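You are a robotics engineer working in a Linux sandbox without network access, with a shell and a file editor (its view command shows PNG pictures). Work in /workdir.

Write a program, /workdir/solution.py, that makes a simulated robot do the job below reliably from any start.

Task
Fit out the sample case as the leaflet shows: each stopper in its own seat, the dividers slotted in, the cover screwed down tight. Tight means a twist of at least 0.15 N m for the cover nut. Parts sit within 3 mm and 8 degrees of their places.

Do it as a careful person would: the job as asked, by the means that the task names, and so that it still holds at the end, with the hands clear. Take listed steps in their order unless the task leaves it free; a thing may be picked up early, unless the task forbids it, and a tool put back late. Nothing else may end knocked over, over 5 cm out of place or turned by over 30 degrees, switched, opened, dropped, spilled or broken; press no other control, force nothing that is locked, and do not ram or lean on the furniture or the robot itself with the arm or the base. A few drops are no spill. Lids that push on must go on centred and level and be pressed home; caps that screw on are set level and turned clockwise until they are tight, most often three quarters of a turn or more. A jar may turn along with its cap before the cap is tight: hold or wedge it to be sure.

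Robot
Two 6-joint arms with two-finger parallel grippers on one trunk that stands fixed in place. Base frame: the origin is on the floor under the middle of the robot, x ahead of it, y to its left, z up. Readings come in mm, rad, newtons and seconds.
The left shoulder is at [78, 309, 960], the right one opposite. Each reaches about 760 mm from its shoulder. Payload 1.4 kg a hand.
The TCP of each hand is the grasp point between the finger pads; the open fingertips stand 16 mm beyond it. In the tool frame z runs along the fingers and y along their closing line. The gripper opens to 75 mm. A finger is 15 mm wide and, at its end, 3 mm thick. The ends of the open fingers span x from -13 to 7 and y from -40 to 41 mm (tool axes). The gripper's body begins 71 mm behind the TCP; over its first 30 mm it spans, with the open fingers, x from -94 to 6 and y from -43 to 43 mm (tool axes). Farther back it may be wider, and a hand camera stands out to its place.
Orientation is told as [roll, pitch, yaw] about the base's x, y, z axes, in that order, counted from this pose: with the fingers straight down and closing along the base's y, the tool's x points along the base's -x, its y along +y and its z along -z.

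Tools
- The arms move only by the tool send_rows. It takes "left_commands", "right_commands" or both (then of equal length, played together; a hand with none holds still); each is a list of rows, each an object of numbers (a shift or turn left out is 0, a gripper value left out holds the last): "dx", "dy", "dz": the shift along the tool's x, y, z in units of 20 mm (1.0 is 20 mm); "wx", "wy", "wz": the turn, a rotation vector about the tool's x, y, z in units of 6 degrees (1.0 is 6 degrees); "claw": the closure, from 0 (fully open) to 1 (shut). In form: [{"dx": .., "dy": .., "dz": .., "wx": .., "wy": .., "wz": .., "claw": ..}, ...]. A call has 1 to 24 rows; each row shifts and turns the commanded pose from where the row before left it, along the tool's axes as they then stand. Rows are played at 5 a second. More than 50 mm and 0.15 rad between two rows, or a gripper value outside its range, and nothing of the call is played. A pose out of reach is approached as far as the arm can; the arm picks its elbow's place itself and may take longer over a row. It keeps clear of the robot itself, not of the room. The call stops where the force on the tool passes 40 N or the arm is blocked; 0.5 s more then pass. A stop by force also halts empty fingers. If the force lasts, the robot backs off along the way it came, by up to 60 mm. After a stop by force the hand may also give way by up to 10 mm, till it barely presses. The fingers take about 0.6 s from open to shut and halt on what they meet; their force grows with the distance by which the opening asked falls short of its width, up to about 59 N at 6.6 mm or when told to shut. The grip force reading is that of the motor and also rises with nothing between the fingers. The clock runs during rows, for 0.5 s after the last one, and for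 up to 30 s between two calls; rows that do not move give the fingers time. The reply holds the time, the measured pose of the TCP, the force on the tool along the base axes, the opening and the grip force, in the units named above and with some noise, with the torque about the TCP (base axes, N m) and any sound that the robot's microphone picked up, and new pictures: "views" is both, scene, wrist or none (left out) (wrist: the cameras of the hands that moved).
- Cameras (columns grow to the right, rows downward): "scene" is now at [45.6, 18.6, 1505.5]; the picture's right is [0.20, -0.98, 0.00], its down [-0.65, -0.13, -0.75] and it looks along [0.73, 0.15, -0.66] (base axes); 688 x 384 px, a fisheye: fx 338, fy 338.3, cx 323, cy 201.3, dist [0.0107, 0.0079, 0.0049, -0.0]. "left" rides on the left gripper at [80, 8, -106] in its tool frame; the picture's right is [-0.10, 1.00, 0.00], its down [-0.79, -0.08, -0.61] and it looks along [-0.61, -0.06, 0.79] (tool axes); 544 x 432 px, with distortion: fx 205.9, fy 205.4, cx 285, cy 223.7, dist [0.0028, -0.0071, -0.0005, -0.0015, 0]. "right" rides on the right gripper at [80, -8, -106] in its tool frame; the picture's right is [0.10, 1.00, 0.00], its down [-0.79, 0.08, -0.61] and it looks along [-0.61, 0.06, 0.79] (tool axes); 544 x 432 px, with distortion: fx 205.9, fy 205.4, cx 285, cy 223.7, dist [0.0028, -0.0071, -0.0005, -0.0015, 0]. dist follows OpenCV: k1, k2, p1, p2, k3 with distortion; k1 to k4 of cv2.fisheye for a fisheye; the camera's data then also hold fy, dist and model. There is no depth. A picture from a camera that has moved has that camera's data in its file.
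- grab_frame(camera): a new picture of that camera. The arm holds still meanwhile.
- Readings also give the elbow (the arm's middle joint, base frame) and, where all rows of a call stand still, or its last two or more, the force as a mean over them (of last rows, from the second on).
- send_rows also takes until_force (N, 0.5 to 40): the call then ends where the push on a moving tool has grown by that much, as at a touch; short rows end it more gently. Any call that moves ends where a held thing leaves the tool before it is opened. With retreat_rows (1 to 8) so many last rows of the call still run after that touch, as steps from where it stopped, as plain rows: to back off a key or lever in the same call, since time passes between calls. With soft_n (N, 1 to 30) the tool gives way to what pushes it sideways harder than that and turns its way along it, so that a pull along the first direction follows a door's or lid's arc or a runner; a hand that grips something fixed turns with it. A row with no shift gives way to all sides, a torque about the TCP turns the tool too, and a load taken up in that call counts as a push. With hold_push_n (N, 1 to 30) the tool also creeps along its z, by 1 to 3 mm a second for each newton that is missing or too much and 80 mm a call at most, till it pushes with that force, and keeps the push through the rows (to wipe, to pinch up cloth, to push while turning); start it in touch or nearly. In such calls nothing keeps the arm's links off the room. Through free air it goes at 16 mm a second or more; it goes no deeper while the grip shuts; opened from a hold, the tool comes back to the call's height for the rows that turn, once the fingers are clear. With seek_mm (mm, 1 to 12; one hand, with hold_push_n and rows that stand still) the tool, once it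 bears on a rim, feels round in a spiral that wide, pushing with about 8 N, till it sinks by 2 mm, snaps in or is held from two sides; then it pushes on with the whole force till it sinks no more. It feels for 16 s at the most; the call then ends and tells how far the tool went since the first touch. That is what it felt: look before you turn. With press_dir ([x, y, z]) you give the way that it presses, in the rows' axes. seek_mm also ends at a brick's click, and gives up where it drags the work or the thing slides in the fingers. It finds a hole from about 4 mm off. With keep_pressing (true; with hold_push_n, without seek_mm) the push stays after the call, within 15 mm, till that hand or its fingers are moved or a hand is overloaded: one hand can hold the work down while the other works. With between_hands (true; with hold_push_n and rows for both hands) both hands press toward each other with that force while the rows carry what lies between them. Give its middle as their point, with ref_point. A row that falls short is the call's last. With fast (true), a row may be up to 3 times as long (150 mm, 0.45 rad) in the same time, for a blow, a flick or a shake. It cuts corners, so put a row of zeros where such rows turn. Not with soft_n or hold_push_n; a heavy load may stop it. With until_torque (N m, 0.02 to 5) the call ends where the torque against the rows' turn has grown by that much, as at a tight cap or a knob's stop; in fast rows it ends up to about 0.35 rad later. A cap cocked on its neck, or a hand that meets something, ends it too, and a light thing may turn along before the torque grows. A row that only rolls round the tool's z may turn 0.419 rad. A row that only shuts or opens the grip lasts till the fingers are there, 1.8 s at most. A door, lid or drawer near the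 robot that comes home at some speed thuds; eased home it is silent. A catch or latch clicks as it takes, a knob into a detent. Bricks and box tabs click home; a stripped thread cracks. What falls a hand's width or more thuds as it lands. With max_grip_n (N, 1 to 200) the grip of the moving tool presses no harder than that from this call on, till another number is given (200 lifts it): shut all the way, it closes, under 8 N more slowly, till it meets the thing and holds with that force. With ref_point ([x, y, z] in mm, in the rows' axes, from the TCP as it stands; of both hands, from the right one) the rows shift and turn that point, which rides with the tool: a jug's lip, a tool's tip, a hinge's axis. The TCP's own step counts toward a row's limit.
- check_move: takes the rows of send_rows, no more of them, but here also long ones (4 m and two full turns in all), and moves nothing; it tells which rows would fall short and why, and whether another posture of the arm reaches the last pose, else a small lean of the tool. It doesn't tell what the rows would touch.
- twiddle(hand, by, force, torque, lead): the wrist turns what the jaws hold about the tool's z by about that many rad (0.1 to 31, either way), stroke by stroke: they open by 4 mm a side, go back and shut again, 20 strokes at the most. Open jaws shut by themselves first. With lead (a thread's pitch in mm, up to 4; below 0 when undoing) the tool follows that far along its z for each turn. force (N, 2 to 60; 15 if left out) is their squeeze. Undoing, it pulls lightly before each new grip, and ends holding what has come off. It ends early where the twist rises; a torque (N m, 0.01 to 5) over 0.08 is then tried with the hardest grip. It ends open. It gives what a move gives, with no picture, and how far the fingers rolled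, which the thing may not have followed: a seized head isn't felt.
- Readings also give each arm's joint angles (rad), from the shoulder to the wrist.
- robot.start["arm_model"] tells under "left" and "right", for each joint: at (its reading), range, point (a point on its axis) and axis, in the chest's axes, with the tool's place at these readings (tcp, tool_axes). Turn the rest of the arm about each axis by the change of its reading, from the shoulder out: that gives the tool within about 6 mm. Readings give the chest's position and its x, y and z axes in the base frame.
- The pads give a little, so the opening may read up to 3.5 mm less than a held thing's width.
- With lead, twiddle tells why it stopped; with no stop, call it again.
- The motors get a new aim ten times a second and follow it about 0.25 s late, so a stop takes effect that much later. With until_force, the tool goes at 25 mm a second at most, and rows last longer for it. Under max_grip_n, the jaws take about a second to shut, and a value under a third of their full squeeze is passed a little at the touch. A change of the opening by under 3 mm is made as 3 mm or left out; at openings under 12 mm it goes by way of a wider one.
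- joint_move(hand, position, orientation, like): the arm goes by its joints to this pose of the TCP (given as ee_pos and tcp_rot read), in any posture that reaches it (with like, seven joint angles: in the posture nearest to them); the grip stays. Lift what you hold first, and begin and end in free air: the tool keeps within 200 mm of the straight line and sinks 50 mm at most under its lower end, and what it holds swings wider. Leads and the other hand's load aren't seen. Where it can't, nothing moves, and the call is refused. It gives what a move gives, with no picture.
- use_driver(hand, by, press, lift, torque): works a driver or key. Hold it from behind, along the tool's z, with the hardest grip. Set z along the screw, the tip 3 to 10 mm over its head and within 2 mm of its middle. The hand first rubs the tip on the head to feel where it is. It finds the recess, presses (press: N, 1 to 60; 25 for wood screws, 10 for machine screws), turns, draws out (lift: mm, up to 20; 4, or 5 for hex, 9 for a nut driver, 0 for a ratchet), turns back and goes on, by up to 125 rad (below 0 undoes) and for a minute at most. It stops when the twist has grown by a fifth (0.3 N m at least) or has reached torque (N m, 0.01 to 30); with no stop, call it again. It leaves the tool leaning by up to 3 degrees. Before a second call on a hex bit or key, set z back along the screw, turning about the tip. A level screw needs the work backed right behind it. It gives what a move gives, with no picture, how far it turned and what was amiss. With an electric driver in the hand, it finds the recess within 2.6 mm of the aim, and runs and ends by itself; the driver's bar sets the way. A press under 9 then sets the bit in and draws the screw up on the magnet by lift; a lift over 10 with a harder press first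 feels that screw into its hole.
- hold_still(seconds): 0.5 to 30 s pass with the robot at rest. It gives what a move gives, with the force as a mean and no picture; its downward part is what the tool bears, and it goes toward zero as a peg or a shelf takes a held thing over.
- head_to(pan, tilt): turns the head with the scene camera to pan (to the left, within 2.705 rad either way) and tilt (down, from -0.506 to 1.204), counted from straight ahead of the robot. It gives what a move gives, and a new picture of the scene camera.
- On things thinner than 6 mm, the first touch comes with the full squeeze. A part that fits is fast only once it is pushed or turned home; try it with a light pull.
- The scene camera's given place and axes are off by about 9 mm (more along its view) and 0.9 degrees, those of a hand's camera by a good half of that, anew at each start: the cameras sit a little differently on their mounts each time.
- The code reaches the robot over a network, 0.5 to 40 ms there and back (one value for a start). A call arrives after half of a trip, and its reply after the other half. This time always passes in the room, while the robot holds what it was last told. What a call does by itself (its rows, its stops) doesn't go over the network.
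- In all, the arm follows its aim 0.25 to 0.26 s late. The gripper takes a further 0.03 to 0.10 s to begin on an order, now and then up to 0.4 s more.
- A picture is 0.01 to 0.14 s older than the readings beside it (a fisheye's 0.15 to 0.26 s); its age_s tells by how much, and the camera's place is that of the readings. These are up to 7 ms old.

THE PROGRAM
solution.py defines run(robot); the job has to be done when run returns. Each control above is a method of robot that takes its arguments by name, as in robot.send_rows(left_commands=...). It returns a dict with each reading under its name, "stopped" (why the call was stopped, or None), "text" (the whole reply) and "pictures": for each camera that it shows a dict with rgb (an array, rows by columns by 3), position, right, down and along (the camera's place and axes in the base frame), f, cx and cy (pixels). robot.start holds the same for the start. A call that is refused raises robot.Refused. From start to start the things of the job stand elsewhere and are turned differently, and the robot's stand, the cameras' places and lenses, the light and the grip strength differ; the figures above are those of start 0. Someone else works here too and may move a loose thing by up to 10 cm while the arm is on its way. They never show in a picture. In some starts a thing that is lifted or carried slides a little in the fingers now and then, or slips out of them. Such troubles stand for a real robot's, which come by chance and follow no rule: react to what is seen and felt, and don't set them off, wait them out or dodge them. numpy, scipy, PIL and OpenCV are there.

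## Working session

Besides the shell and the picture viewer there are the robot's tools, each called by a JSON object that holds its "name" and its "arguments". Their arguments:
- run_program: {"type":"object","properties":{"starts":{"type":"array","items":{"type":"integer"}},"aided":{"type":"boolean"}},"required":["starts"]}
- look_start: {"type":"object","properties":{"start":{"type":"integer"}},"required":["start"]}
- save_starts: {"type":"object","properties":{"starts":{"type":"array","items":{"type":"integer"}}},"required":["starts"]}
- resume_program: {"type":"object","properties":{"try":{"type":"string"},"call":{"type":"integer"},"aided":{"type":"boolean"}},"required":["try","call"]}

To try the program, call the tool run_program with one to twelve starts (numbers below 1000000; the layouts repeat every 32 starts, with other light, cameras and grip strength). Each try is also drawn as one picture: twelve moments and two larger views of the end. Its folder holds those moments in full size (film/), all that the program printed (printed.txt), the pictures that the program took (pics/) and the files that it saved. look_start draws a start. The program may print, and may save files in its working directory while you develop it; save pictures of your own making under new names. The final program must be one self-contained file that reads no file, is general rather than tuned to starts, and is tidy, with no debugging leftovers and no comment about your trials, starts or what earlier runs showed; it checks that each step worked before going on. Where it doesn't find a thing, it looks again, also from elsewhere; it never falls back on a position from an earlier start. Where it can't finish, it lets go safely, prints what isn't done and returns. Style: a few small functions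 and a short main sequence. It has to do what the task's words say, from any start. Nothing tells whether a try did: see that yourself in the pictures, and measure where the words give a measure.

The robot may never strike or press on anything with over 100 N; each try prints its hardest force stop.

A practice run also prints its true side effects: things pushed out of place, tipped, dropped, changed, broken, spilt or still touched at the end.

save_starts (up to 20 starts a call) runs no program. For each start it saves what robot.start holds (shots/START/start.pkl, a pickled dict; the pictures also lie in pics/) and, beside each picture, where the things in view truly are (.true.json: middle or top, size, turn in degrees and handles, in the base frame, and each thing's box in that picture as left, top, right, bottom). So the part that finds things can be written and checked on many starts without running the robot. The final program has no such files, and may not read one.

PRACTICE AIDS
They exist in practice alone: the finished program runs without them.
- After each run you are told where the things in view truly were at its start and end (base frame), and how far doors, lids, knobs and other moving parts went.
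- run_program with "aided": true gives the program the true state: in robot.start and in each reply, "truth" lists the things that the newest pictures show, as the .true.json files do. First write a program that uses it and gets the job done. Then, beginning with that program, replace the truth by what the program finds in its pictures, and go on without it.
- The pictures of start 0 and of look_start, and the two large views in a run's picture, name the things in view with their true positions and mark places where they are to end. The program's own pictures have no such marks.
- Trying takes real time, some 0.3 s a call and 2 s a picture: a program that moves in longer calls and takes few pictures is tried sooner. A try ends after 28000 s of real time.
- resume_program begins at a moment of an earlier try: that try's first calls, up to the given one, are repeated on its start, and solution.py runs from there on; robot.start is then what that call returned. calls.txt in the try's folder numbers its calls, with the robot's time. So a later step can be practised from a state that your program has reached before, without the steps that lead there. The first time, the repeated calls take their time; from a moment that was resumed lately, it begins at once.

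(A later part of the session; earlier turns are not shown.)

```bash
cd /workdir && cat src/60_steps.py
```

```text
# ---------------------------------------------------------------- taking, carrying and setting down

TIPS = np.array([[0, -12, 12.0], [0, 12, 12]])


def upright(thing):
    return flat(*thing.place, thing.yaw)


def square_to_pads(arm, plate):
    """The pads turn a divider until its faces, or else its edges, lie flat on them."""
    pivot, normal = frame(arm.pose[:3, 3]), plate.pose[:3, 0 if arm.opening < 20 else 2]
    about = np.cross(normal, arm.pose[:3, 1] * np.sign(arm.pose[:3, 1] @ normal))
    plate.at(pivot @ frame(R=turn(about / np.sinc(np.arcsin(norm(about)) / np.pi))) @ inv(pivot) @ plate.pose)


def take(bench, arm, thing, hand, force, spare=14, width=None):
    """Grips a thing, with the hand in that pose relative to where the thing is thought to be."""
    stand, width = lambda: thing.pose if thing.play is None else upright(thing), width or thing.width
    goal = lambda grip=inv(stand()) @ hand: stand() @ grip
    within = 1.0 if thing in bench.small_things else 2.2
    if not bench.holder(thing):
        bench.other(arm).rest()
    arm.jaws(width + spare)
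    for _ in range(4):
        arm.travel(arm.above(goal(), 35), max(CLEAR, goal()[2, 3] + 45))
        if bench.observe(arm, thing, 3) < 10:
            break
    arm.glide(arm.above(goal(), 25), arm.above(goal(), 8))
    for _ in range(3):
        if bench.observe(arm, thing) > 8 * within:
            raise Trouble(f"the {thing.name} is being moved")
        if arm.landing(goal(), TIPS, [1])[1] < 1.5 * within and abs(arm.height(goal(), TIPS)) < 0.6 + within:
            break
        arm.poise(goal(), TIPS, within, tilt=2)
    if arm.height(goal(), TIPS) > 4 + within:
        raise Trouble(f"the fingers don't get down to the {thing.name}")
    if thing in bench.dividers and not thing.base:
        arm.lower(goal(), TIPS, 4)
    arm.jaws(0, force)
    log(" shut", (inv(goal()) @ arm.pose)[:3, 3]) if norm((goal() - arm.pose)[:3, 3]) > 3 else None  # DEV
    arm.relax()
    log(" gripped", arm.opening, (inv(goal()) @ arm.pose)[:3, 3])  # DEV
    if not (2 if thing in bench.dividers else width - 4.5) < arm.opening < width + 2:
        raise Trouble(f"the fingers didn't get the {thing.name}")
    if thing in bench.dividers:
        square_to_pads(arm, thing)
    thing.at(moved(thing.pose, -put(inv(arm.pose) @ thing.pose, thing.middle)[1] * arm.pose[:3, 1]))
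    if thing not in bench.dividers:
        bench.align(arm.view(), arm, {thing: thing.doubt(1)}, sway=STEADY)
    thing.on(arm.hand).astray = False


def let_go(arm, thing, base, spare=12):
    arm.relax()
    arm.jaws(arm.opening + spare)
    thing.on(base)


def bare_table(bench, view, area):
    like, expected, _ = likeness(view, bench.things, area)
    return (like[..., 0] > 0.45) & (expected == 0)


def bare_place(bench, arm, aside=0):
    """A bare place where the arm reaches straight down, at least that far to its side of the table."""
    area = grid((450, -(310 + aside / 2) * arm.sign), (120, 310 - aside / 2), 4, TABLE)
    bare = np.pad(np.uint8(bare_table(bench, bench.scene(), area)), 1)
    room = 4 * cv2.distanceTransform(bare, cv2.DIST_L2, 5)[1:-1, 1:-1]
    worth = np.minimum(room, 60) - 0.3 * np.maximum(norm(area - arm.base, axis=2) - 510, 0) - 0.01 * np.abs(area[..., 1])
    log(" bare", room.ravel()[worth.argmax()], area.reshape(-1, 3)[worth.argmax()])  # DEV
    return frame(area.reshape(-1, 3)[worth.argmax()])


def spare_place(bench, arm, thing):
    """Where a thing can wait."""
    if thing in bench.dividers:
        return bench.case.pose @ flat(131, (thing.half - 151.5) * arm.sign, 0, 90 - 90 * arm.sign)
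    if thing in bench.stoppers and arm is bench.right:
        vacant = [t.home for t in bench.stoppers if t is thing or t.round and thing.round and t.base is bench.case]
        return bench.tray.pose @ moved(min(vacant, key=lambda T: T[1, 3]), (-25 * thing.round, 0, 0))
    return thing.home if thing is bench.cover else bare_place(bench, arm)


def askew(thing, pose):
    """By how many degrees a thing in that pose is tipped out of its proper stance."""
    return np.degrees(abs(np.arcsin(np.clip(pose[2, :3] @ thing.axis, -1, 1)) - np.arcsin(thing.axis[2])))


def unrest(thing, pose):
    """What speaks against letting go of a thing in that pose: it should come to rest properly, or else on its side."""
    return np.interp(askew(thing, pose), (0, 45, 90, 135, 180), (0, 20, 12, 32, 24))


def rest_pose(bench, arm, thing, place):
    """The best pose in which the hand can set down what it holds."""
    def worth(T):
        total = bench.ease(arm, T @ inv(thing.local), arm.opening + 12, thing) - unrest(thing, T)
        if askew(thing, T) > 45 and total > -50:     # it has to be taken once more, with the fingers leaning far back
            again = tips_at(put(T, thing.middle) - 6 * UP, heading(T[:3, :3] @ thing.axis), -38)
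            return total + max(bench.ease(arm, again, thing.width + 10, thing), -10) / 2 - 6
        return total - 20 * (not thing.round) * abs(T[:3, 0] @ place[:3, 1])

    ways = (tool(UP, side, lean) @ thing.local for side in range(0, 360, 10) for lean in range(-40, 47, 3))
    return max((moved(thing.resting(T[:3, :3]), place[:3, 3]) for T in ways), key=worth)


def toppling_pose(bench, arm, plate, place):
    """The pose in which a divider is let go to lie flat; if it is held by its faces, it is to fall toward the robot."""
    lean, by_faces = np.degrees(np.arcsin(plate.local[2, 1] * -np.sign(plate.local[0, 1]))), arm.opening < 20
    R = turn((0, -0.25 * by_faces, 0)) @ (place @ tool(UP, 90, np.clip(lean, 0, 44)) @ plate.local)[:3, :3]
    return moved(plate.resting(R), place[:3, 3] + (16 * by_faces, 0, 0))


def lowest_way(bench, arm, thing, goal):
    """The least height at which the hand and what it holds pass well over everything."""
    points = np.vstack([hand_points(round(arm.opening)), put(thing.local, thing.corners)])
    for clear in np.arange(TABLE + 38, CLEAR, 8):
        ends = arm.raised(arm.pose, clear), arm.raised(goal, clear)
        swept = np.vstack([put(between(*ends, share), points) for share in np.linspace(0, 1, 40)])
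        if min(t.gap(swept) for t in bench.things[1:] if t is not thing) > 15:
            return clear
    return CLEAR


def set_down(bench, arm, thing, place):
    pose = place if thing is bench.cover else (toppling_pose if thing in bench.dividers else rest_pose)(bench, arm, thing, place)
    goal = pose @ inv(thing.local)
    log(" down", goal[:3, 2], askew(thing, goal @ thing.local), lowest_way(bench, arm, thing, arm.lifted(goal, 12)) - TABLE)  # DEV
    arm.travel(arm.lifted(goal, 12), lowest_way(bench, arm, thing, arm.lifted(goal, 12)), step=20)
    arm.lower(goal, TIPS, 2)
    let_go(arm, thing, None, max(12, 36 - arm.opening))
    thing.at(moved(thing.pose, (place[2, 3] - put(thing.pose, thing.corners)[:, 2].min()) * UP))
    if askew(thing, thing.pose) < 25:
        thing.at(flat(*thing.place[:2], place[2, 3], thing.yaw))
    arm.glide(arm.above(arm.pose, 25), step=5)


def carry(bench, arm, thing, *poses, **options):
    """Moves a held thing through poses in the case."""
    arm.glide(*(bench.case.pose @ T @ inv(thing.local) for T in poses), **options)


def bring(bench, arm, thing, pose, clear=CLEAR):
    """Brings a held thing to a pose over the case, and looks at the case from there."""
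    for _ in range(3):
        arm.travel(bench.case.pose @ pose @ inv(thing.local), clear)
        if bench.observe(arm, bench.case, 3) < 15:
            return


def heights(thing, marks):
    """How high above the case's floor the marks on a thing are."""
    return put(thing.pose, marks)[:, 2] - TABLE - FLOOR


def aim(bench, arm, thing, goal, marks, within, helper=None):
    """Poises a held thing over a pose in the case, so that lowering lands its marks there."""
    for first in (True, False, False, False):
        before, seen = thing.local, 0
        if thing is not bench.cover:
            seen = bench.observe_held(arm, thing, view := arm.view())
            bench.observe(arm, bench.case, 1, view)
        if helper and (first or not seen):
            seen += bench.observe_across(helper, thing)
        if not seen or norm((thing.local - before)[:3, 3]) > (25 if helper else 7):
            thing.astray = thing in bench.dividers
            raise Trouble(f"the {thing.name} has slid in the fingers")
        hand, points = bench.case.pose @ goal @ inv(thing.local), put(thing.local, marks)
        if arm.landing(hand, points, [1])[1] < within and 2 < arm.height(hand, points) < 9:
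            break
        arm.poise(hand, points, 0.7 * within, 6)
    return hand, points


def enter(bench, arm, thing, seat, marks, depth, within, rest=0.0, helper=None):
    """Lowers a held thing straight into its seat, down to the height where it is to be let go."""
    for shift in 2 * within * np.array([(0, 0), (0, 1), (0, -1), (1, 0), (-1, 0), (1, 1), (-1, -1), (1, -1), (-1, 1)]):
        carry(bench, arm, thing, moved(seat, (*shift, depth + 10)))
        height = arm.lower(*aim(bench, arm, thing, moved(seat, (*shift, depth)), marks, within, helper), 6)
        log(" entered", height)  # DEV
        if height < -1:
            carry(bench, arm, thing, moved(seat, (rest - 2) * UP), step=5)
            log(" seated", (inv(bench.case.pose @ seat) @ thing.pose)[:3, 3])  # DEV
            if thing.place[2] - TABLE - seat[2, 3] < rest + min(2.5, depth / 2):
                return
    raise Trouble(f"the {thing.name} doesn't go into its place")


def press_on(bench, arm, thing, hand, force):
    """Presses with shut fingers on a part in the case. Tells how high they stay above that hand pose."""
    goal = lambda grip=inv(bench.case.pose) @ hand: bench.case.pose @ grip
    bench.other(arm).rest()
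    arm.travel(arm.above(goal(), 18), TABLE + 80)
    arm.jaws(0, 5)
    bench.observe(arm, bench.case)
    if thing.match < 0.25:
        thing.on(None)
        raise Trouble(f"the {thing.name} isn't in its place")
    arm.poise(goal(), TIPS, 1.2, 8, tilt=3)
    arm.lower(goal(), TIPS, 2)
    arm.press(force, goal()[:3, 3])
    height = arm.height(goal(), TIPS)
    log(" pressed", height, thing.match)  # DEV
    arm.relax()
    arm.glide(arm.above(goal(), 25), step=5)
    return height


def tipped(toe, height, ahead, tip, aside=0.0):
    """A shift up and toward the toe, with a tip about the toe that raises the heel, and a swing of the heel (mm)."""
    way, length = toe / norm(toe), 2 * norm(toe)
    return frame(toe + height * UP + ahead * way, turn((tip * np.cross(UP, way) + aside * UP) / length)) @ frame(-toe)


# ---------------------------------------------------------------- stoppers and nuts that lie awkwardly

def odd_grips(thing):
    """Hand poses for a small thing however it lies, across it or by its ends, each with the width that it meets."""
    along, lowest = thing.pose[:3, :3] @ thing.axis, put(thing.pose, thing.corners)[:, 2].min()
    ways = [(thing.bodies[-1].middle, side, thing.width) for side in range(0, 360, 20 if abs(along[2]) > 0.98 else 180)]
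    ways += [(thing.middle, side, np.ptp(thing.corners @ thing.axis)) for side in (90, -90) if abs(along[2]) < 0.3]
    for (point, side, width), lean, deep in product(ways, range(-38, 43, 5), (6, 3.5)):
        point, slant = np.maximum(put(thing.pose, point), (-np.inf, -np.inf, lowest + 7.5)), np.radians(abs(lean))
        yield tool(point, heading(along) + side, lean) @ frame((0, 0, (deep - 5.5 * np.sin(slant)) / np.cos(slant) - 16)), width, deep


def odd_grip(bench, thing):
    """The arm, hand pose and width by which a small thing can best be set straight, or None."""
    def worth(arm, hand, width, deep):
        ends = (tool(UP, 0, lean) @ inv(hand) @ thing.pose for lean in range(-22, 45, 6))
        return bench.ease(arm, hand, width + 10, thing) - min(unrest(thing, T) for T in ends) + 1.2 * deep

    options = [(arm, *grip) for grip in odd_grips(thing) if bench.gap(grip[0], grip[1] + 10, thing) > -0.5
               for arm in bench.arms if arm.room(grip[0]) > 0.06]
    return options and max(options, key=lambda option: worth(*option))[:3]


def rake_free(bench, thing):
    """Drags a part out of a tight spot, or nearer, with the fingertips on its top."""
    arm, points, long = bench.nearest(thing.place), put(thing.pose, thing.corners), thing in bench.dividers
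    top = np.r_[thing.centre[:2], points[:, 2].max()]
    if long:
        face(arm, thing)
        top = put(thing.pose, (0, 22 - thing.half, 18.5 + 16 * thing.pose[2, 2])) + 2 * UP
    space = lambda shift: sum(min(t.gap(points + k * shift + BOX * UP) for t in bench.things[1:] if t is not thing) for k in (0.3, 0.6, 1))
    shift = max(((25 + 35 * long) * T[:3, 0] for T in turns(range(0, 360, 15))),
                key=lambda shift: min(space(shift), 30) - 0.2 * max(norm(top + shift - arm.base), 520))
    hand = bench.roomiest(arm, [arm.over(top, lean, roll, 16) for lean in (0, 20) for roll in range(-90, 91, 30)], 8, thing)
    log("rake", arm.side, top, shift)  # DEV
    bench.other(arm).rest()
    arm.jaws(8)
    arm.travel(arm.lifted(hand, 15))
    arm.poise(hand, TIPS, 2, 10, tilt=3)
    arm.lower(hand, TIPS, 4)
    arm.glide(moved(arm.pose, shift), step=4, push=1)
    thing.at(moved(thing.pose, shift))


def take_small(bench, thing, plan, force, spare):
    """Takes a stopper or a nut as planned. While there is no plan, it is set down afresh, or dragged to where that can be done."""
    for _ in range(6):
        if askew(thing, thing.pose) < 20 and (way := plan(bench, thing)):
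            return take(bench, way[0], thing, way[1], force, spare)
        if way := odd_grip(bench, thing):
            log("straighten", way[0].side, way[1][:3, 2], way[2], askew(thing, thing.pose))  # DEV
            place = spare_place(bench, way[0], thing)
            take(bench, way[0], thing, way[1], force, 10, way[2])
            set_down(bench, way[0], thing, place)
        else:
            rake_free(bench, thing)
        bench.look_again(thing)
    raise Trouble(f"the {thing.name} can't be set straight")


# ---------------------------------------------------------------- bringing the case within reach, and back

def nut_arm(bench, nut):
    return bench.arms[bench.nuts.index(nut) // 2]


def nut_grip(bench, nut, most=44):
    """The nut's arm and a hand pose for it that leans no more than it has to, or None."""
    arm = nut_arm(bench, nut)
    toward = heading(nut.place - arm.base) - nut.yaw
    hands = [nut.pose @ tips_at(3 * UP, toward + side, lean) for side in (0, 20, -20, 40, -40, 60, -60, 80, -80) for lean in range(0, most + 1, 4)]
    hand = max(hands, key=lambda T: bench.ease(arm, T, 42, nut) - 20 * T[2, 2])
    return (arm, hand) if arm.room(hand) > 0.05 and bench.gap(hand, 42, nut) > 0.5 else None


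def park_nut(bench, nut):
    """Sets a nut aside, at the side of the arm that is to screw it on."""
    place = bare_place(bench, nut_arm(bench, nut), 220)
    take_small(bench, nut, nut_grip, 15, 17)
< truncated lines 298-636 >
...[:, 2] > z], np.radians(abs(slant))
            width = (norm((part[0] - part[-1])[:2]) + 4) / np.cos(skew) + 15 * np.tan(skew)
            merit = (low - z) / 4 - abs(back - best) / 6 - abs(slant) / 4 - abs(lean - 34) / 8
            yield tips_at(np.r_[part.mean(0)[:2], z], along + slant, lean), width, merit


def hand_over(bench, giver, plate):
    """Holds a divider, gripped by its edges, upright for the other hand to take by its faces, if there is room for both."""
    taker, grip = bench.other(giver), heel_grip(plate, 40)
    plate.local = plate.local @ flat(0, 0, 0, 180 * (inv(plate.local)[1, 3] < 0))
    places = [bench.case.pose @ flat(x, 0, 160, 90 - 90 * taker.sign + yaw) for x in (100, 120, 140) for yaw in (0, 10, -10, 20, -20)]
    room = lambda place, flip: min(giver.room(place @ flip @ inv(plate.local)), taker.room(place @ grip) - 0.2)
    place, flip = max(product(places, (np.eye(4), frame(2 * plate.middle, DOWN))), key=lambda way: room(*way))
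    apart = giver.hand.gap(put(plate.pose @ flip @ grip, hand_points(26)))
    log(" meeting", room(place, flip), apart, flip[2, 2], inv(plate.local)[:3, 3])  # DEV
    if room(place, flip) > 0.05 and apart > 15:
        giver.travel(place @ flip @ inv(plate.local), CLEAR + 50, step=25)
        bench.observe_held(giver, plate)
        take(bench, taker, plate, plate.pose @ flip @ grip, 200, 22)
        giver.jaws(62)
        giver.glide(giver.pose @ frame((0, 0, -60)), step=8)
        giver.rest()


def recover(bench, plate):
    """Gets a fallen divider back into a proper grip: it is laid flat, taken by its edges and handed over."""
    for _ in range(8):
        ways = [(bench.ease(arm, hand, width + 11, plate) + merit, arm, hand, width) for hand, width, merit in loose_grips(plate)
                for arm in bench.arms if arm.room(hand) > 0.1 and bench.gap(hand, width + 11, plate) > 0]
        if ways:
            _, arm, hand, width = max(ways, key=lambda way: way[0])
            log("loose", arm.side, (inv(plate.pose) @ hand)[:3, 2:].T.ravel(), width)  # DEV
            take(bench, arm, plate, hand, 40, 11, width)
            plate.astray = True
            arm.glide(arm.above(arm.pose, 45), step=5)
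            if bench.observe_held(arm, plate) and 33 < arm.opening < 39:
                hand_over(bench, arm, plate)
            arm, plate.local = bench.holder(plate), plate.local @ flat(0, 0, 0, 180 * (inv(plate.local)[1, 3] > 0))
            _, along, up = put(inv(plate.local), (0, 0, 16))
            plate.astray = not (arm.opening < 6 and plate.pose[2, 2] > 0.95 and abs(along + plate.hold) < 12 and 18 < up < 33)
            if not plate.astray:
                return arm.jaws(0)
            set_down(bench, arm, plate, spare_place(bench, arm, plate))
        else:
            rake_free(bench, plate)
        bench.look_again(plate)
    raise Trouble(f"the {plate.name} can't be picked up")


def slot_in(bench, arm, plate, seat, helper):
    """Sets the divider's toe into its slot, pushes it to the slot's back and sweeps the heel into the other slot.
    Tells how far it stays above the floor."""
    toe, heel = ends = np.array([[0, plate.half, 0], [0, -plate.half, 0]])
    depth = WALL - FLOOR
    sunk = lambda: depth - heights(plate, ends)
    ahead = lambda: put(inv(bench.case.pose @ seat), plate.place)[1]
    state = lambda tag: log(" " + tag, *(put(inv(bench.case.pose @ seat) @ plate.pose, ends) - ends - depth * UP).round(1))  # DEV

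    def sweep(goal, pivot, done, push=0.0):
        log(" B" if push else " A")  # DEV
        for aside in (0, 4, -4, 7, -7, 0):
            if done():
                return True
            carry(bench, arm, plate, goal @ tipped(pivot, 0, 0, 0, aside), step=2.5, push=push)
            state("s")  # DEV
        return done()

    def seen_sunk():
        bench.observe(arm, bench.case)
        bench.observe_across(helper, plate)
        state("SEEN"); log(" ", bench.case.place[:2].round(1))  # DEV
        return sunk().min()

    for short, aside in [(2, 0), (2, 0), (4, 2), (4, -2), (6, 0), (3, 3.5), (3, -3.5), (1, 0)]:
        log("try", arm.reply["t"])  # DEV
        pose = lambda sunk, ahead, tip: seat @ tipped(toe, depth - sunk, ahead, tip) @ tipped(heel, 0, 0, 0, aside * (tip > 0))
        carry(bench, arm, plate, pose(-9, -short, 10))
        arm.lower(*aim(bench, arm, plate, pose(0.5, -short, 10), ends, 1.0, helper=helper), 4.5)
        state("low")  # DEV
        if sweep(pose(6, -2.5 - short, 10), heel, lambda: sunk()[0] > 3) and sweep(pose(5, 3, 10), heel, lambda: ahead() > -0.7) \
                and sweep(pose(8, 3, 6), toe, lambda: sunk()[1] > 3.5, 1.2) and seen_sunk() > 2.5:
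            carry(bench, arm, plate, pose(14, 0, 0), pose(depth + 3, 0, 0), step=4)
            if (reached := seen_sunk()) > depth - 14:
                return depth - reached
    raise Trouble(f"the {plate.name} doesn't go into its slots")


def press_home(bench, arm, plate):
    if abs(press_on(bench, arm, plate, plate.pose @ tips_at((0, -12, 37), 90, 25), 3) + 1) > 3.5:
        raise Trouble(f"the {plate.name} isn't level with the case's rim")


def put_divider(bench, plate):
    if plate.base is bench.case:
        return press_home(bench, bench.right if plate.local[1, 1] > -0.5 else bench.left, plate)
    if plate.base in bench.racks:
        unrack(bench, plate)
    elif not bench.holder(plate):
        recover(bench, plate)
    arm = bench.holder(plate)
    helper = bench.other(arm)
    seat = flat(0, 0, FLOOR, 90 - 90 * arm.sign) if plate is bench.long_divider \
        else flat(0, SLOTS[::-1][bench.short_dividers.index(plate)], FLOOR, -90)
    away = -np.sign(put(inv(bench.case.pose @ seat), helper.base)[0])
    helper.rest()
    bring(bench, arm, plate, moved(seat, 60 * UP))
    helper.jaws(75)
    helper.travel(bench.case.pose @ seat @ tool(((0.85 * plate.half - 240) * away, plate.half / 2 - 40, 92), 90 - 78 * away, 28))
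    proud = slot_in(bench, arm, plate, seat, helper)
    let_go(arm, plate, bench.case, 8)
    plate.local = seat
    arm.glide(arm.above(arm.pose, 25), step=5)
    if proud > 2.5:
        press_home(bench, arm, plate)


# ---------------------------------------------------------------- the cover and its nuts

def put_cover(bench, cover):
    """The cover hides the case from the hand that holds it, so the other hand watches both."""
    arm, helper, case = bench.left, bench.right, bench.case
    face(arm, cover)
    grips = [tips_at((0, 0, 7), 90, lean) for lean in range(10, 44, 3)]
    grip = max(grips, key=lambda G: min(0.4, *(arm.room(moved(T @ G, 40 * UP)) for T in (cover.pose, case.pose @ cover.seat))))
    log("cover", grip[:3, 2], arm.reply["t"])  # DEV
    take(bench, arm, cover, cover.pose @ grip, 45, 24)
    arm.travel(moved(case.pose @ cover.seat @ inv(cover.local), 36 * UP))
    bench.observe_held(arm, cover)
    helper.jaws(75)
    helper.travel(case.pose @ tool((0, -198, 135), 26, 12))
    enter(bench, arm, cover, cover.seat, [(x, y, 0) for x, y in STUDS], STUD_TOP - WALL, 1.3, helper=helper)
    helper.rest()
    arm.glide(bench.working_place @ inv(case.pose) @ arm.pose, step=4, push=2)
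    case.at(upright(cover) @ inv(cover.seat) @ frame((TABLE + WALL - cover.place[2]) * UP))
    let_go(arm, cover, case)
    cover.bodies, cover.local = make_cover("haze").bodies, cover.seat
    arm.travel(arm.over(case.place + [-60, 60, 110], 15))
    view = arm.view()
    bench.align(view, arm, {case: case.doubt(3)}, [case, *bench.studs], good=FAIR)
    bench.align(view, arm, {cover: spread((1, 1, 3), 0.5)}, sway=STEADY, good=FAIR)
    log(" cover on", cover.match, cover.local[:3, 3], case.place, case.yaw)  # DEV
    if norm((cover.local - cover.seat)[:3, 3]) > 6:
        raise Trouble("the cover doesn't lie on the case")
    cover.local = cover.seat


def azimuth(arm, nut):
    """How far the upright hand is turned, counted from the line between the shoulder and the nut."""
    return (heading(-arm.pose[:3, 0]) - heading(nut.place - arm.base) + 180) % 360 - 180


def set_nut_on(bench, arm, nut, stud):
    take_small(bench, nut, partial(nut_grip, most=8), 15, 17)
    yaw = heading(stud.place - arm.base) - heading(-arm.pose[:3, 0]) + nut.yaw - bench.case.yaw
    seat = flat(*stud.local[:2, 3], STUD_TOP - 4, yaw)
    inland = arm.over(put(bench.case.pose, (105, -225 * arm.sign, 50)))     # from here a nut that falls stays on the table
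    arm.travel(inland, lowest_way(bench, arm, nut, inland), step=20)
    bring(bench, arm, nut, moved(seat, 18 * UP), TABLE + 95)
    enter(bench, arm, nut, seat, [(0, 0, 0)], 4, 0.7)
    nut.on(stud, flat(0, 0, STUD_TOP - WALL - 4.5))


def twist_nut(arm, nut, degrees, step, torque):
    """Turns the gripped nut clockwise. Tells whether it went all the way without that much torque."""
    grip, turns = inv(nut.pose) @ arm.pose, np.linspace(0, -degrees, int(degrees / step) + 2)[1:]
    start, free = azimuth(arm, nut), False
    with suppress(Trouble):
        arm.follow(np.array([arm.solve(nut.pose @ flat(0, 0, 0, yaw) @ grip) for yaw in turns]), push=2, until_torque=torque)
        free = True
    nut.local[2, 3] = max(nut.local[2, 3] - PITCH * (start - azimuth(arm, nut)) / 360, SHEET)
    log(" t%.0f:%.2f" % (start - azimuth(arm, nut), arm.reply[arm.side + "_moment"][2]), "" if free else "stop")  # DEV
    return free


def grip_nut(bench, arm, nut, side, force):
    """Opens, swings back over the nut, and grips it anew."""
    hand = lambda side, height: tips_at(nut.place + height * UP, heading(nut.place - arm.base) + side, 0)
    arm.relax()
    arm.jaws(48)
    if norm(arm.pose[:3, 3] - nut.place) > 50:
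        arm.travel(hand(0, 25))
    sides = np.linspace(azimuth(arm, nut), side, int(abs(side - azimuth(arm, nut)) / 7.9) + 2)
    arm.follow(np.array([arm.solve(hand(s, 12)) for s in sides] + [arm.solve(hand(side, height)) for height in (8, 4)]))
    if not bench.align(arm.view(), arm, {bench.case: on_table(2, 0)}, [nut], STEADY):
        raise Trouble("the nut isn't on its stud")
    arm.poise(hand(side, 3.5), TIPS, 2.2, tilt=2)
    arm.jaws(0, force)
    arm.relax()
    if abs(arm.opening - nut.width + 1) > 3:
        raise Trouble("the fingers didn't get the nut")


def tighten(bench, arm, nut, friction):
    """Turns a snug nut on by small steps. Tells whether the twist has risen well above what is asked for."""
    grip_nut(bench, arm, nut, 50, 200)
    for degrees in (13, 3, 3, 3, 3, 3, 4, 4, 4, 4):
        if not twist_nut(arm, nut, degrees, 2, 0.3) or arm.reply[arm.side + "_moment"][2] - friction > TIGHT + 0.09:
            return True
    return arm.reply[arm.side + "_moment"][2] - friction > TIGHT + 0.03


def screw_nut(bench, nut):
    """Runs a nut down its stud with a light grip, stroke by stroke, and tightens it with a hard one."""
    arm, stud = bench.arms[bench.nuts.index(nut) // 2], bench.studs[bench.nuts.index(nut)]
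    bench.other(arm).rest()
    log("nut", arm.side, arm.reply["t"])  # DEV
    if nut.base is stud:
        grip_nut(bench, arm, nut, 102, 15)
    else:
        set_nut_on(bench, arm, nut, stud)
    frictions = [0.06]
    for _ in range(20):
        if twist_nut(arm, nut, azimuth(arm, nut) + 102, 7.9, 0.06):
            frictions.append(arm.reply[arm.side + "_moment"][2])
        elif tighten(bench, arm, nut, np.median(frictions)):
            let_go(arm, nut, stud, 22)
            nut.local[2, 3] = SHEET
            return arm.glide(arm.above(arm.pose, 30))
        grip_nut(bench, arm, nut, 102, 15)
    raise Trouble("the nut doesn't get tight")


# ---------------------------------------------------------------- the job

def free_hands(bench, for_good=False):
    """Notes what has fallen out of the fingers, and sets down what they hold. A well held divider is kept."""
    for arm in sorted(bench.arms, key=lambda arm: bool(bench.held(arm))):
        arm.read(bench.robot.hold_still(seconds=0.5))
        thing = bench.held(arm)
        if thing and arm.opening < thing.width / 2:
            print(f"The {thing.name} has fallen out of the fingers.")
            thing.on(None).at(flat(*thing.place[:2], TABLE, thing.yaw))
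        if not bench.held(arm):
            arm.jaws(arm.opening + 12)
        elif thing not in bench.dividers or thing.astray or for_good:
            place = spare_place(bench, arm, thing)
            bench.other(arm).rest()
            arm.rest(laden=True)
            bench.observe_held(arm, thing)
            set_down(bench, arm, thing, place)


def insist(bench, step, *things):
    """Does a step; after trouble it finds the things anew and starts the step again. Tells whether it got done."""
    for attempt in range(8):
        try:
            if attempt:
                free_hands(bench)
                if attempt == 4 and step is put_divider and not bench.holder(*things):
                    things[0].on(None)
                if step is not Bench.survey:
                    bench.look_again(bench.case, *{t.base for t in things} & {bench.tray, *bench.racks}, *things)
            step(bench, *things)
            return True
        except (Trouble, bench.robot.Refused, ValueError, cv2.error) as why:
            print(f"Trouble: {why}.")
            log("TROUBLE", why, max(arm.reply["t"] for arm in bench.arms)); trouble(bench)  # DEV
    return False


def leave_safely(bench):
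    with suppress(Trouble, bench.robot.Refused):
        free_hands(bench, for_good=True)
        for arm in bench.arms:
            arm.rest()


def plan(bench):
    """The steps, each with its name and what it handles."""
    return [("the things found", Bench.survey),
            *(("a nut set aside", park_nut, nut) for nut in bench.nuts),
            ("the case drawn near", draw_case),
            *((f"the {stopper.name} seated", put_stopper, stopper) for stopper in bench.stoppers),
            *((f"the {stopper.name} checked", check_stopper, stopper) for stopper in bench.stoppers),
            ("the long divider slotted in", put_divider, bench.long_divider),
            ("the long rack turned back", turn_back, bench.long_rack),
            *(("a short divider slotted in", put_divider, plate) for plate in bench.short_dividers[::-1]),
            ("the short rack turned back", turn_back, bench.short_rack),
            *((f"the {stopper.name} checked again", check_stopper, stopper) for stopper in bench.stoppers),
            ("the cover laid on", put_cover, bench.cover),
            *(("a nut screwed tight", screw_nut, nut) for nut in bench.nuts),
            ("the case pushed back", return_case)]


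def run(robot):
    bench = Bench(robot)
    undone = plan(bench)
    for name, step, *things in plan(bench):
        if insist(bench, step, *things):
            undone.remove((name, step, *things))
        elif step not in (turn_back, screw_nut):
            break
    leave_safely(bench)
    print("Not done: " + "; ".join(name for name, *_ in undone) if undone else "The case is fitted out and its cover is screwed down.")
```

```bash
cd /workdir && cat src/50_bench.py
```

```text
# ---------------------------------------------------------------- knowing where things are

FAIR, GOOD, FINE = 0.42, 0.55, 0.74                 # how well an outline matches
SWAY = spread((0, 0, 1.5), (0.3, 0.3, 0))           # how far a calibrated hand may be off in height and tilt
STEADY = np.zeros(6)
IN_CLIPS = spread((0.1, 2, 0), (0, 2, 0))           # how a divider sits in its rack


class Bench:
    """The robot, and what it knows of the things on the table."""

    def __init__(self, robot):
        self.robot, self.left, self.right = robot, Arm(robot, "left"), Arm(robot, "right")
        self.arms = self.left, self.right
        self.table, self.tray, self.cover = make_table(), make_tray(), make_cover()
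        self.long_rack = make_rack("long rack", (18, 70), 60, (0,))
        self.short_rack = make_rack("short rack", (72, 55), 45, RACK_PLACES)
        self.stoppers = [t.on(self.tray, t.home) for t in make_stoppers()]
        self.case = make_case(self.stoppers)
        self.long_divider = make_long_divider().on(self.long_rack, flat(0, 0, BOARD), IN_CLIPS)
        self.short_dividers = [make_short_divider().on(self.short_rack, flat(x, 0, BOARD), IN_CLIPS) for x in RACK_PLACES]
        self.studs = [make_stud().on(self.case, flat(x, y, WALL)) for x, y in STUDS]
        self.nuts = [make_nut() for _ in STUDS]
        self.small_things, self.dividers = self.stoppers + self.nuts, [self.long_divider, *self.short_dividers]
        self.parts, self.racks = [*self.small_things, *self.dividers, self.cover], (self.long_rack, self.short_rack)
        self.things, self.sights, self.scene_pose = [], [], None

    def group(self, thing):
        return [t for t in self.things if t.rides(thing)]

    def in_view(self, arm):
        return self.things + [self.left.hand, self.right.hand] if arm else self.things

    def plays(self, base):
        return {t: t.play for t in self.group(base) if t.play is not None}

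    def other(self, arm):
        return self.left if arm is self.right else self.right

    def nearest(self, place):
        return min((arm for arm in self.arms if not self.held(arm)), key=lambda arm: norm(place[:2] - arm.base[:2]))

    def held(self, arm):
        return next((t for t in self.things if t.base is arm.hand), None)

    def holder(self, thing):
        return next((arm for arm in self.arms if thing.base is arm.hand), None)

    def scene(self):
        for arm in self.arms:
            arm.rest(bool(self.held(arm)))
        return View(self.robot.grab_frame(camera="scene")["pictures"]["scene"], self.scene_pose)

    def align(self, view, arm, loose, wanted=None, sway=SWAY, starts=(None,), widths=(1, 3), good=GOOD, enough=FINE):
        """Fits the loose things to the picture, from several starts and ever more widely until it matches well.
        Keeps the best fit and tells its match, if that is good enough."""
        things = self.in_view(arm)
        wanted = wanted or [t for t in self.things if any(map(t.rides, loose))]
        state = lambda: (view.pose, [(t.local, t.seen, t.match) for t in things])

        def restore(camera, rest):
            view.pose = camera
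            for thing, own in zip(things, rest):
                thing.local, thing.seen, thing.match = own

        before = state()
        best, kept = good, None
        for start, width in product(starts, widths):
            restore(*before)
            if start is not None:
                next(iter(loose)).at(start)
            match = fit(view, things, {t: s * width for t, s in loose.items()}, wanted, arm and arm.hand, sway)
            show(view, things, wanted, match)  # DEV
            if match > best:
                best, kept = match, state()
            if match > max(enough, good):
                break
        if best < 0.62: restore(*before); dump(self, view, arm, loose, wanted, sway)  # DEV
        restore(*kept or before)
        if arm:
            arm.drift = arm.pose @ inv(arm.true(arm.q)) @ arm.drift
        return best if kept else 0

    def search(self, view, arm, thing, centre, half, yaws, z=TABLE, sway=SWAY, good=GOOD):
        """Looks for a thing in an area of a picture."""
        found = [best for best, *_ in spot(view, self.in_view(arm), thing, centre, half, turns(yaws), z, count=3)]
        log("  spot", thing.name, np.array([gain for gain, _ in found]))  # DEV
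        return self.align(view, arm, {thing: thing.doubt(4)}, sway=sway, starts=[pose for _, pose in found], good=good)

    def close_view(self, place):
        """Pictures of a place from three sides, by the nearest free hand."""
        arm, views = self.nearest(place), []
        self.other(arm).rest()
        arm.jaws(75)
        for roll in (-85, 0, 85):
            pose = arm.raised(arm.over(np.array([*place[:2], CLEAR]), 4, roll) @ frame((30, 0, 0)), 0)
            if arm.room(pose) > 0:
                arm.travel(pose)
                views.append(arm.view())
        return Views(views or [self.scene()])

    def find(self, thing, centre, half, yaws, scene):
        """Looks for a thing on the table: from the head, and if need be from a hand."""
        if not (self.search(scene, None, thing, centre, half, yaws, sway=STEADY, good=FAIR if thing is self.case else 0.5)
                or self.search(self.close_view(np.array(centre)), None, thing, centre, half, yaws, sway=STEADY)):
            raise Trouble(f"the {thing.name} isn't to be seen")

    def clearance(self, thing):
        """How high a thing is above what lies under its middle. A large one may lean, and counts from the table."""
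        drops = [body.hit(put(inv(t.pose), thing.centre), -t.pose[2:3, :3])[0]
                 for t in (self.case, self.tray, self.cover) for body in t.bodies if body.trust and thing in self.small_things]
        return put(thing.pose, thing.corners)[:, 2].min() - max(thing.centre[2] - min(drops, default=np.inf), TABLE)

    def pick_out(self, view, thing, place):
        """The best match for a part near a place, however it lies, and its pose."""
        near = lambda t: np.all(np.abs(put(inv(t.pose), place)[:2]) < t.corners[:, :2].max(0) + thing.corners.max() + 40)
        bases = list(filter(near, (self.case, self.tray, *self.racks)))
        for base in bases:
            self.align(view, None, {base: base.doubt(3)} | self.plays(base), sway=STEADY, good=FAIR)
        for part, base in product(view.parts, bases[:1]):
            self.align(part, None, {}, self.group(base), spread(2, 0.4), widths=[1])
        others, best = [t.centre for t in self.parts if t is not thing], (0, None)
        loose, least = {thing: spread(4, 9 - 9 * thing.spin)}, GOOD if thing in self.small_things else FAIR
        found = [options for z in (0, 10, 24, 46)[:1 + 3 * len(bases)]
                 for options in spot(view, self.things, thing, place, 80, stances(thing), TABLE + z, count=3)]
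        for options in sorted(found, key=lambda options: -options[0][0])[:6]:
            starts = [T for rank, (gain, T) in enumerate(options) if gain > -0.1 and (rank < 4 or abs(T[2, :3] @ thing.spin) > 0.5)]
            if seen := self.align(view, None, loose, sway=STEADY, starts=starts, widths=[1], good=0.25, enough=1):
                seen = self.align(view, None, loose, sway=STEADY, widths=(0.4, 0.8), good=seen) or seen
            log("  gain", options[0][0], seen, thing.place, thing.pose[:3, :3] @ thing.axis) if seen > least else None  # DEV
            if seen > max(best[0], least) and thing.seen > 25 and self.clearance(thing) > -6 and norm(others - thing.centre, axis=1).min() > 12:
                best = seen, thing.pose
            if best[0] > 0.8:
                break
        return best

    def tell_edge(self, view, plate):
        """Tells from its notches which way round a divider lies."""
        def contrast(part, pose):
            points = put(pose, plate.notches + np.outer((-6, 0, 6), (0, 1, 0))[:, None])
            before, notch, behind = part.sample(part.tones, part.pixels(points))
            return np.minimum(norm(notch - before, axis=1), norm(notch - behind, axis=1)) @ part.shows(points[1])

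        plate.at(max(plate.pose, plate.pose @ frame(2 * plate.middle, DOWN), key=lambda T: sum(contrast(part, T) for part in view.parts)))

    def tell_side(self, view, nut):
        """Tells from the height of its dark hole which side of a nut is up."""
        over = frame(2 * nut.bodies[-1].middle, DOWN)
        pose, heights = nut.pose if nut.pose[2, 2] > 0 else nut.pose @ over, []
        bore = np.arange(5, 20, 0.25)[:, None, None] * UP + [2 * T[:3, 0] for T in turns(range(0, 360, 45))]
        for part in view.parts:
            self.align(part, None, {nut.at(pose): spread(3, 0)}, sway=STEADY)
            heights.append(bore[part.sample(part.tones, part.pixels(put(nut.pose, bore)))[..., 0].mean(1).argmin(), 0, 2])
        nut.at(pose @ over if np.median(heights) > 11.6 else pose)

    def find_part(self, thing, scene):
        """Looks closely for a part: wherever the head sees its like, and where it was. Gives the pictures."""
        last, best = thing.on(None).place.copy(), (0, None, None)
        hints = [top for top, *_ in spot(scene, self.things, thing, (590, 0), (240, 590), stances(thing), TABLE + 4, count=4)]
        hints = sorted(((gain - norm(T[:3, 3] - last) / 2000, *put(T, thing.middle)) for gain, T in hints), reverse=True)
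        log("  hints", *np.array(hints)[:, :3])  # DEV
        thing.astray = True
        for place in np.insert(np.array(hints)[:, 1:], int(hints[0][0] > 0.1), last, 0):
            view = self.close_view(place)
            best = max(best, (*self.pick_out(view, thing, place), view), key=lambda sight: sight[0])
            if best[0] > 0.65:
                break
        seen, pose, view = best
        thing.at(pose if seen else flat(*last))
        if not seen:
            raise Trouble(f"the {thing.name} isn't to be seen")
        if thing in self.dividers:
            self.tell_edge(view, thing)
        if thing in self.nuts and abs(pose[2, 2]) > 0.7:
            self.tell_side(view, thing)
        if self.clearance(thing) < 3:
            thing.at(moved(thing.pose, -self.clearance(thing) * UP))
        return view

    def look_again(self, *things):
        """Finds things anew that may have been moved or dropped, and what they may have knocked aside."""
        scene = self.scene()
        for thing in things:
            if thing in self.small_things and thing.base not in self.studs or thing in self.parts and not thing.base:
                view = self.find_part(thing, scene)
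                near = lambda t: 0 < norm(t.place - thing.place) < thing.corners.max() + 50 and t.base not in self.studs
                for neighbour in filter(near, self.nuts if self.cover.base else self.small_things):
                    if not self.align(view, None, {neighbour: neighbour.doubt(2)}, sway=STEADY, widths=[1], good=FAIR):
                        with suppress(Trouble):
                            self.find_part(neighbour, scene)
            elif not thing.base:
                with suppress(Trouble):     # what has fallen may hide it; it is looked at again before it is used
                    self.find(thing, thing.place, 130, thing.yaw + np.arange(-45, 46, 5), scene)
            log("  again", thing.name, thing.place, thing.yaw)  # DEV

    def observe_held(self, arm, thing, view=None):
        """Corrects a thing's place in the fingers, where it can slide and tip between the pads."""
        across = np.abs(thing.local[1, :3])
        slip = spread(1.2 - across, 0.3 + across * min(60 / np.abs(thing.corners).max(), 2))
        slip[5] *= not thing.round
        return self.align(view or arm.view(), arm, {thing: slip}, sway=STEADY, widths=(1, 3, 8), good=FAIR)

    def observe_across(self, helper, plate):
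        """Corrects the place of the held cover, or a divider's within its own plane, as the other hand sees it against the case."""
        view, slip = helper.view(), spread(1.5, 0.5) if plate is self.cover else spread((0, 1.5, 1.5), (1.2, 0, 0))
        self.align(view, helper, {}, self.group(self.case), spread(2, 0.4), good=FAIR)
        return self.align(view, helper, {plate: slip}, sway=STEADY, good=FAIR)

    def observe(self, arm, thing, mm=2.0, view=None):
        """Corrects a thing's place, as this arm sees it now, along with what it rides on. Tells by how much."""
        view, before, whole = view or arm.view(), thing.pose, thing.base or thing
        if thing.astray:        # it has been seen from three sides, while this picture may show little of it
            widths = (1, 3) if thing in self.dividers else [1]
            if not (self.align(view, arm, {thing: thing.doubt(mm)}, sway=STEADY, widths=widths) and thing.seen > 15):
                thing.at(before)
            return norm(thing.place - before[:3, 3])
        seen = self.align(view, arm, {whole: whole.doubt(mm)}, good=0.2)
        if seen < GOOD and whole not in self.small_things:
            around = whole.place, 40, whole.yaw + np.arange(-12, 13, 4)
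            seen = self.search(view, arm, whole, *around, good=seen + 0.05) or seen
        if plays := self.plays(whole):
            seen = self.align(view, arm, {whole: whole.doubt(1.5)} | plays, good=FAIR) or seen
        elif seen and thing is not whole:
            seen = self.align(view, arm, {thing: thing.doubt(1)}, sway=STEADY)
        if seen < (GOOD if thing in self.small_things else FAIR):
            raise Trouble(f"the {thing.name} isn't where it was")
        return norm(thing.place - before[:3, 3])

    def gap(self, T, opening, beside):
        """How near the hand in that pose comes to the things beside one."""
        points = put(T, hand_points(round(opening)))
        return min(t.gap(points) for t in self.things if not (t.rides(beside) or self.holder(t)))

    def ease(self, arm, T, opening, beside):
        """How much room a hand pose leaves the joints, and the fingers among the other things."""
        room = min(arm.room(T), arm.room(moved(T, 30 * UP)))
        return room - 99 if room < 0.03 else min(20 * room, 7) + np.interp(self.gap(T, opening, beside), (-15, 0, 5), (-45, 0, 5))

    def roomiest(self, arm, poses, opening, beside):
        return max(poses, key=lambda T: self.ease(arm, T, opening, beside))

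    def calibrate(self):
        """Looks at the case from many sides to learn where the hands and their cameras truly are."""
        self.sights = []
        for arm in self.arms:
            arm.jaws(40)
            eyes = []
            for x, y, z, lean, roll in POSTS:
                arm.travel(arm.over(self.case.place + [x, -y * arm.sign, z], lean, roll))
                view, case = arm.view(), self.case.pose
                sway = spread((0, 0, 8), (2, 2, 0)) / (1 + len(eyes)) ** 0.5
                if self.search(view, arm, self.case, self.case.place, 50, self.case.yaw + np.arange(-9, 10, 3), sway=sway):
                    sight, held = inv(self.case.pose) @ view.pose, arm.pose
                    fit(view, self.in_view(arm), {arm.hand: spread(6 / (1 + len(eyes)), 0.4)})
                    if arm.hand.match > GOOD:
                        eye = inv(arm.pose) @ view.pose
                        eyes.append(np.r_[eye[:3, 3], angle(eye)])
                        arm.eye = twist(np.median(eyes, 0))
                    self.sights.append((arm, arm.q + arm.backlash, sight))
                    self.case.at(case)
                    scatter = self.adjust()
            if len(eyes) < 3 or scatter > 2:
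                raise Trouble(f"the {arm.side} hand's camera doesn't see the case and the fingers steadily")
            log(arm.side, "eyes", len(eyes), np.std(eyes, 0) * [1, 1, 1, 57, 57, 57])  # DEV
            arm.rest()

    def adjust(self):
        """Sets the joint offsets and the case's place so that they explain all sights of the case. Tells how well."""
        start = self.case.pose

        def misses(x):
            self.case.at(start @ flat(20 * x[0], 20 * x[1], 0, 3 * x[2]))
            for arm, own in zip(self.arms, x[3:].reshape(2, 12)):
                arm.offsets, arm.tip, arm.drift = own[:6] * 0.025, twist(own[6:] * spread(1.5, 0.4)), np.eye(4)
            errors = [inv(arm.true(q - arm.backlash)) @ self.case.pose @ sight @ inv(arm.eye) for arm, q, sight in self.sights]
            errors = np.array([np.r_[E[:3, 3], 250 * angle(E)] for E in errors]).ravel()
            return np.r_[errors / (1 + (errors / 4) ** 2) ** 0.25, x]

        left = misses(least_squares(misses, np.zeros(27), ftol=1e-4).x)[:-27]
        if len(self.sights) % 8 == 0: log("  adjust", left.reshape(-1, 6).std(0), left.std(), self.case.place, self.case.yaw)  # DEV
        return left.std()

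    def survey(self):
        """Finds the case, calibrates all three cameras on it, and then finds the rest."""
        self.things, self.scene_pose = [self.table, self.case, *self.studs], None
        self.robot.head_to(pan=0, tilt=0.9)
        self.find(self.case, (585, 0), 160, range(-30, 31, 3), self.scene())
        self.calibrate()
        view, case = self.scene(), self.case.pose
        self.search(view, None, self.case, self.case.place, 50, self.case.yaw + np.arange(-6, 7, 3), sway=STEADY, good=0.3)
        view.pose = case @ inv(self.case.pose) @ view.pose
        self.case.at(case)
        if not self.align(view, None, {}, [self.case], spread(8, (0.7, 0.7, 1)), good=FAIR):
            raise Trouble("the case isn't to be seen")
        self.scene_pose = view.pose
        for things, *area in [([self.tray, *self.stoppers], (505, -345), 140, range(-40, 41, 4)),
                              ([self.short_rack, *self.short_dividers], (715, -310), 140, range(-60, 61, 6)),
                              ([self.long_rack, self.long_divider], (725, -20), (120, 180), range(-30, 31, 3)),
                              ([self.cover], (625, 315), 150, range(-130, -49, 5)),
                              *(([nut], (470, 0), (110, 240), [0]) for nut in self.nuts)]:
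            self.things += things
            self.find(things[0], *area, view)
        for nut, pose in zip(self.nuts, sorted((nut.pose for nut in self.nuts), key=lambda T: -T[1, 3])):
            nut.at(pose)
        self.case.home, self.cover.home = self.case.pose, self.cover.pose


POSTS = [(-60, 130, 170, 20, 0), (-20, 90, 125, 28, 0), (-30, 120, 120, 14, 95), (-40, 50, 115, 22, -95),
         (-140, 60, 120, 0, 0), (-120, 130, 115, 0, -60), (-10, 0, 115, 38, 30), (-110, -50, 120, 20, -30)]
```

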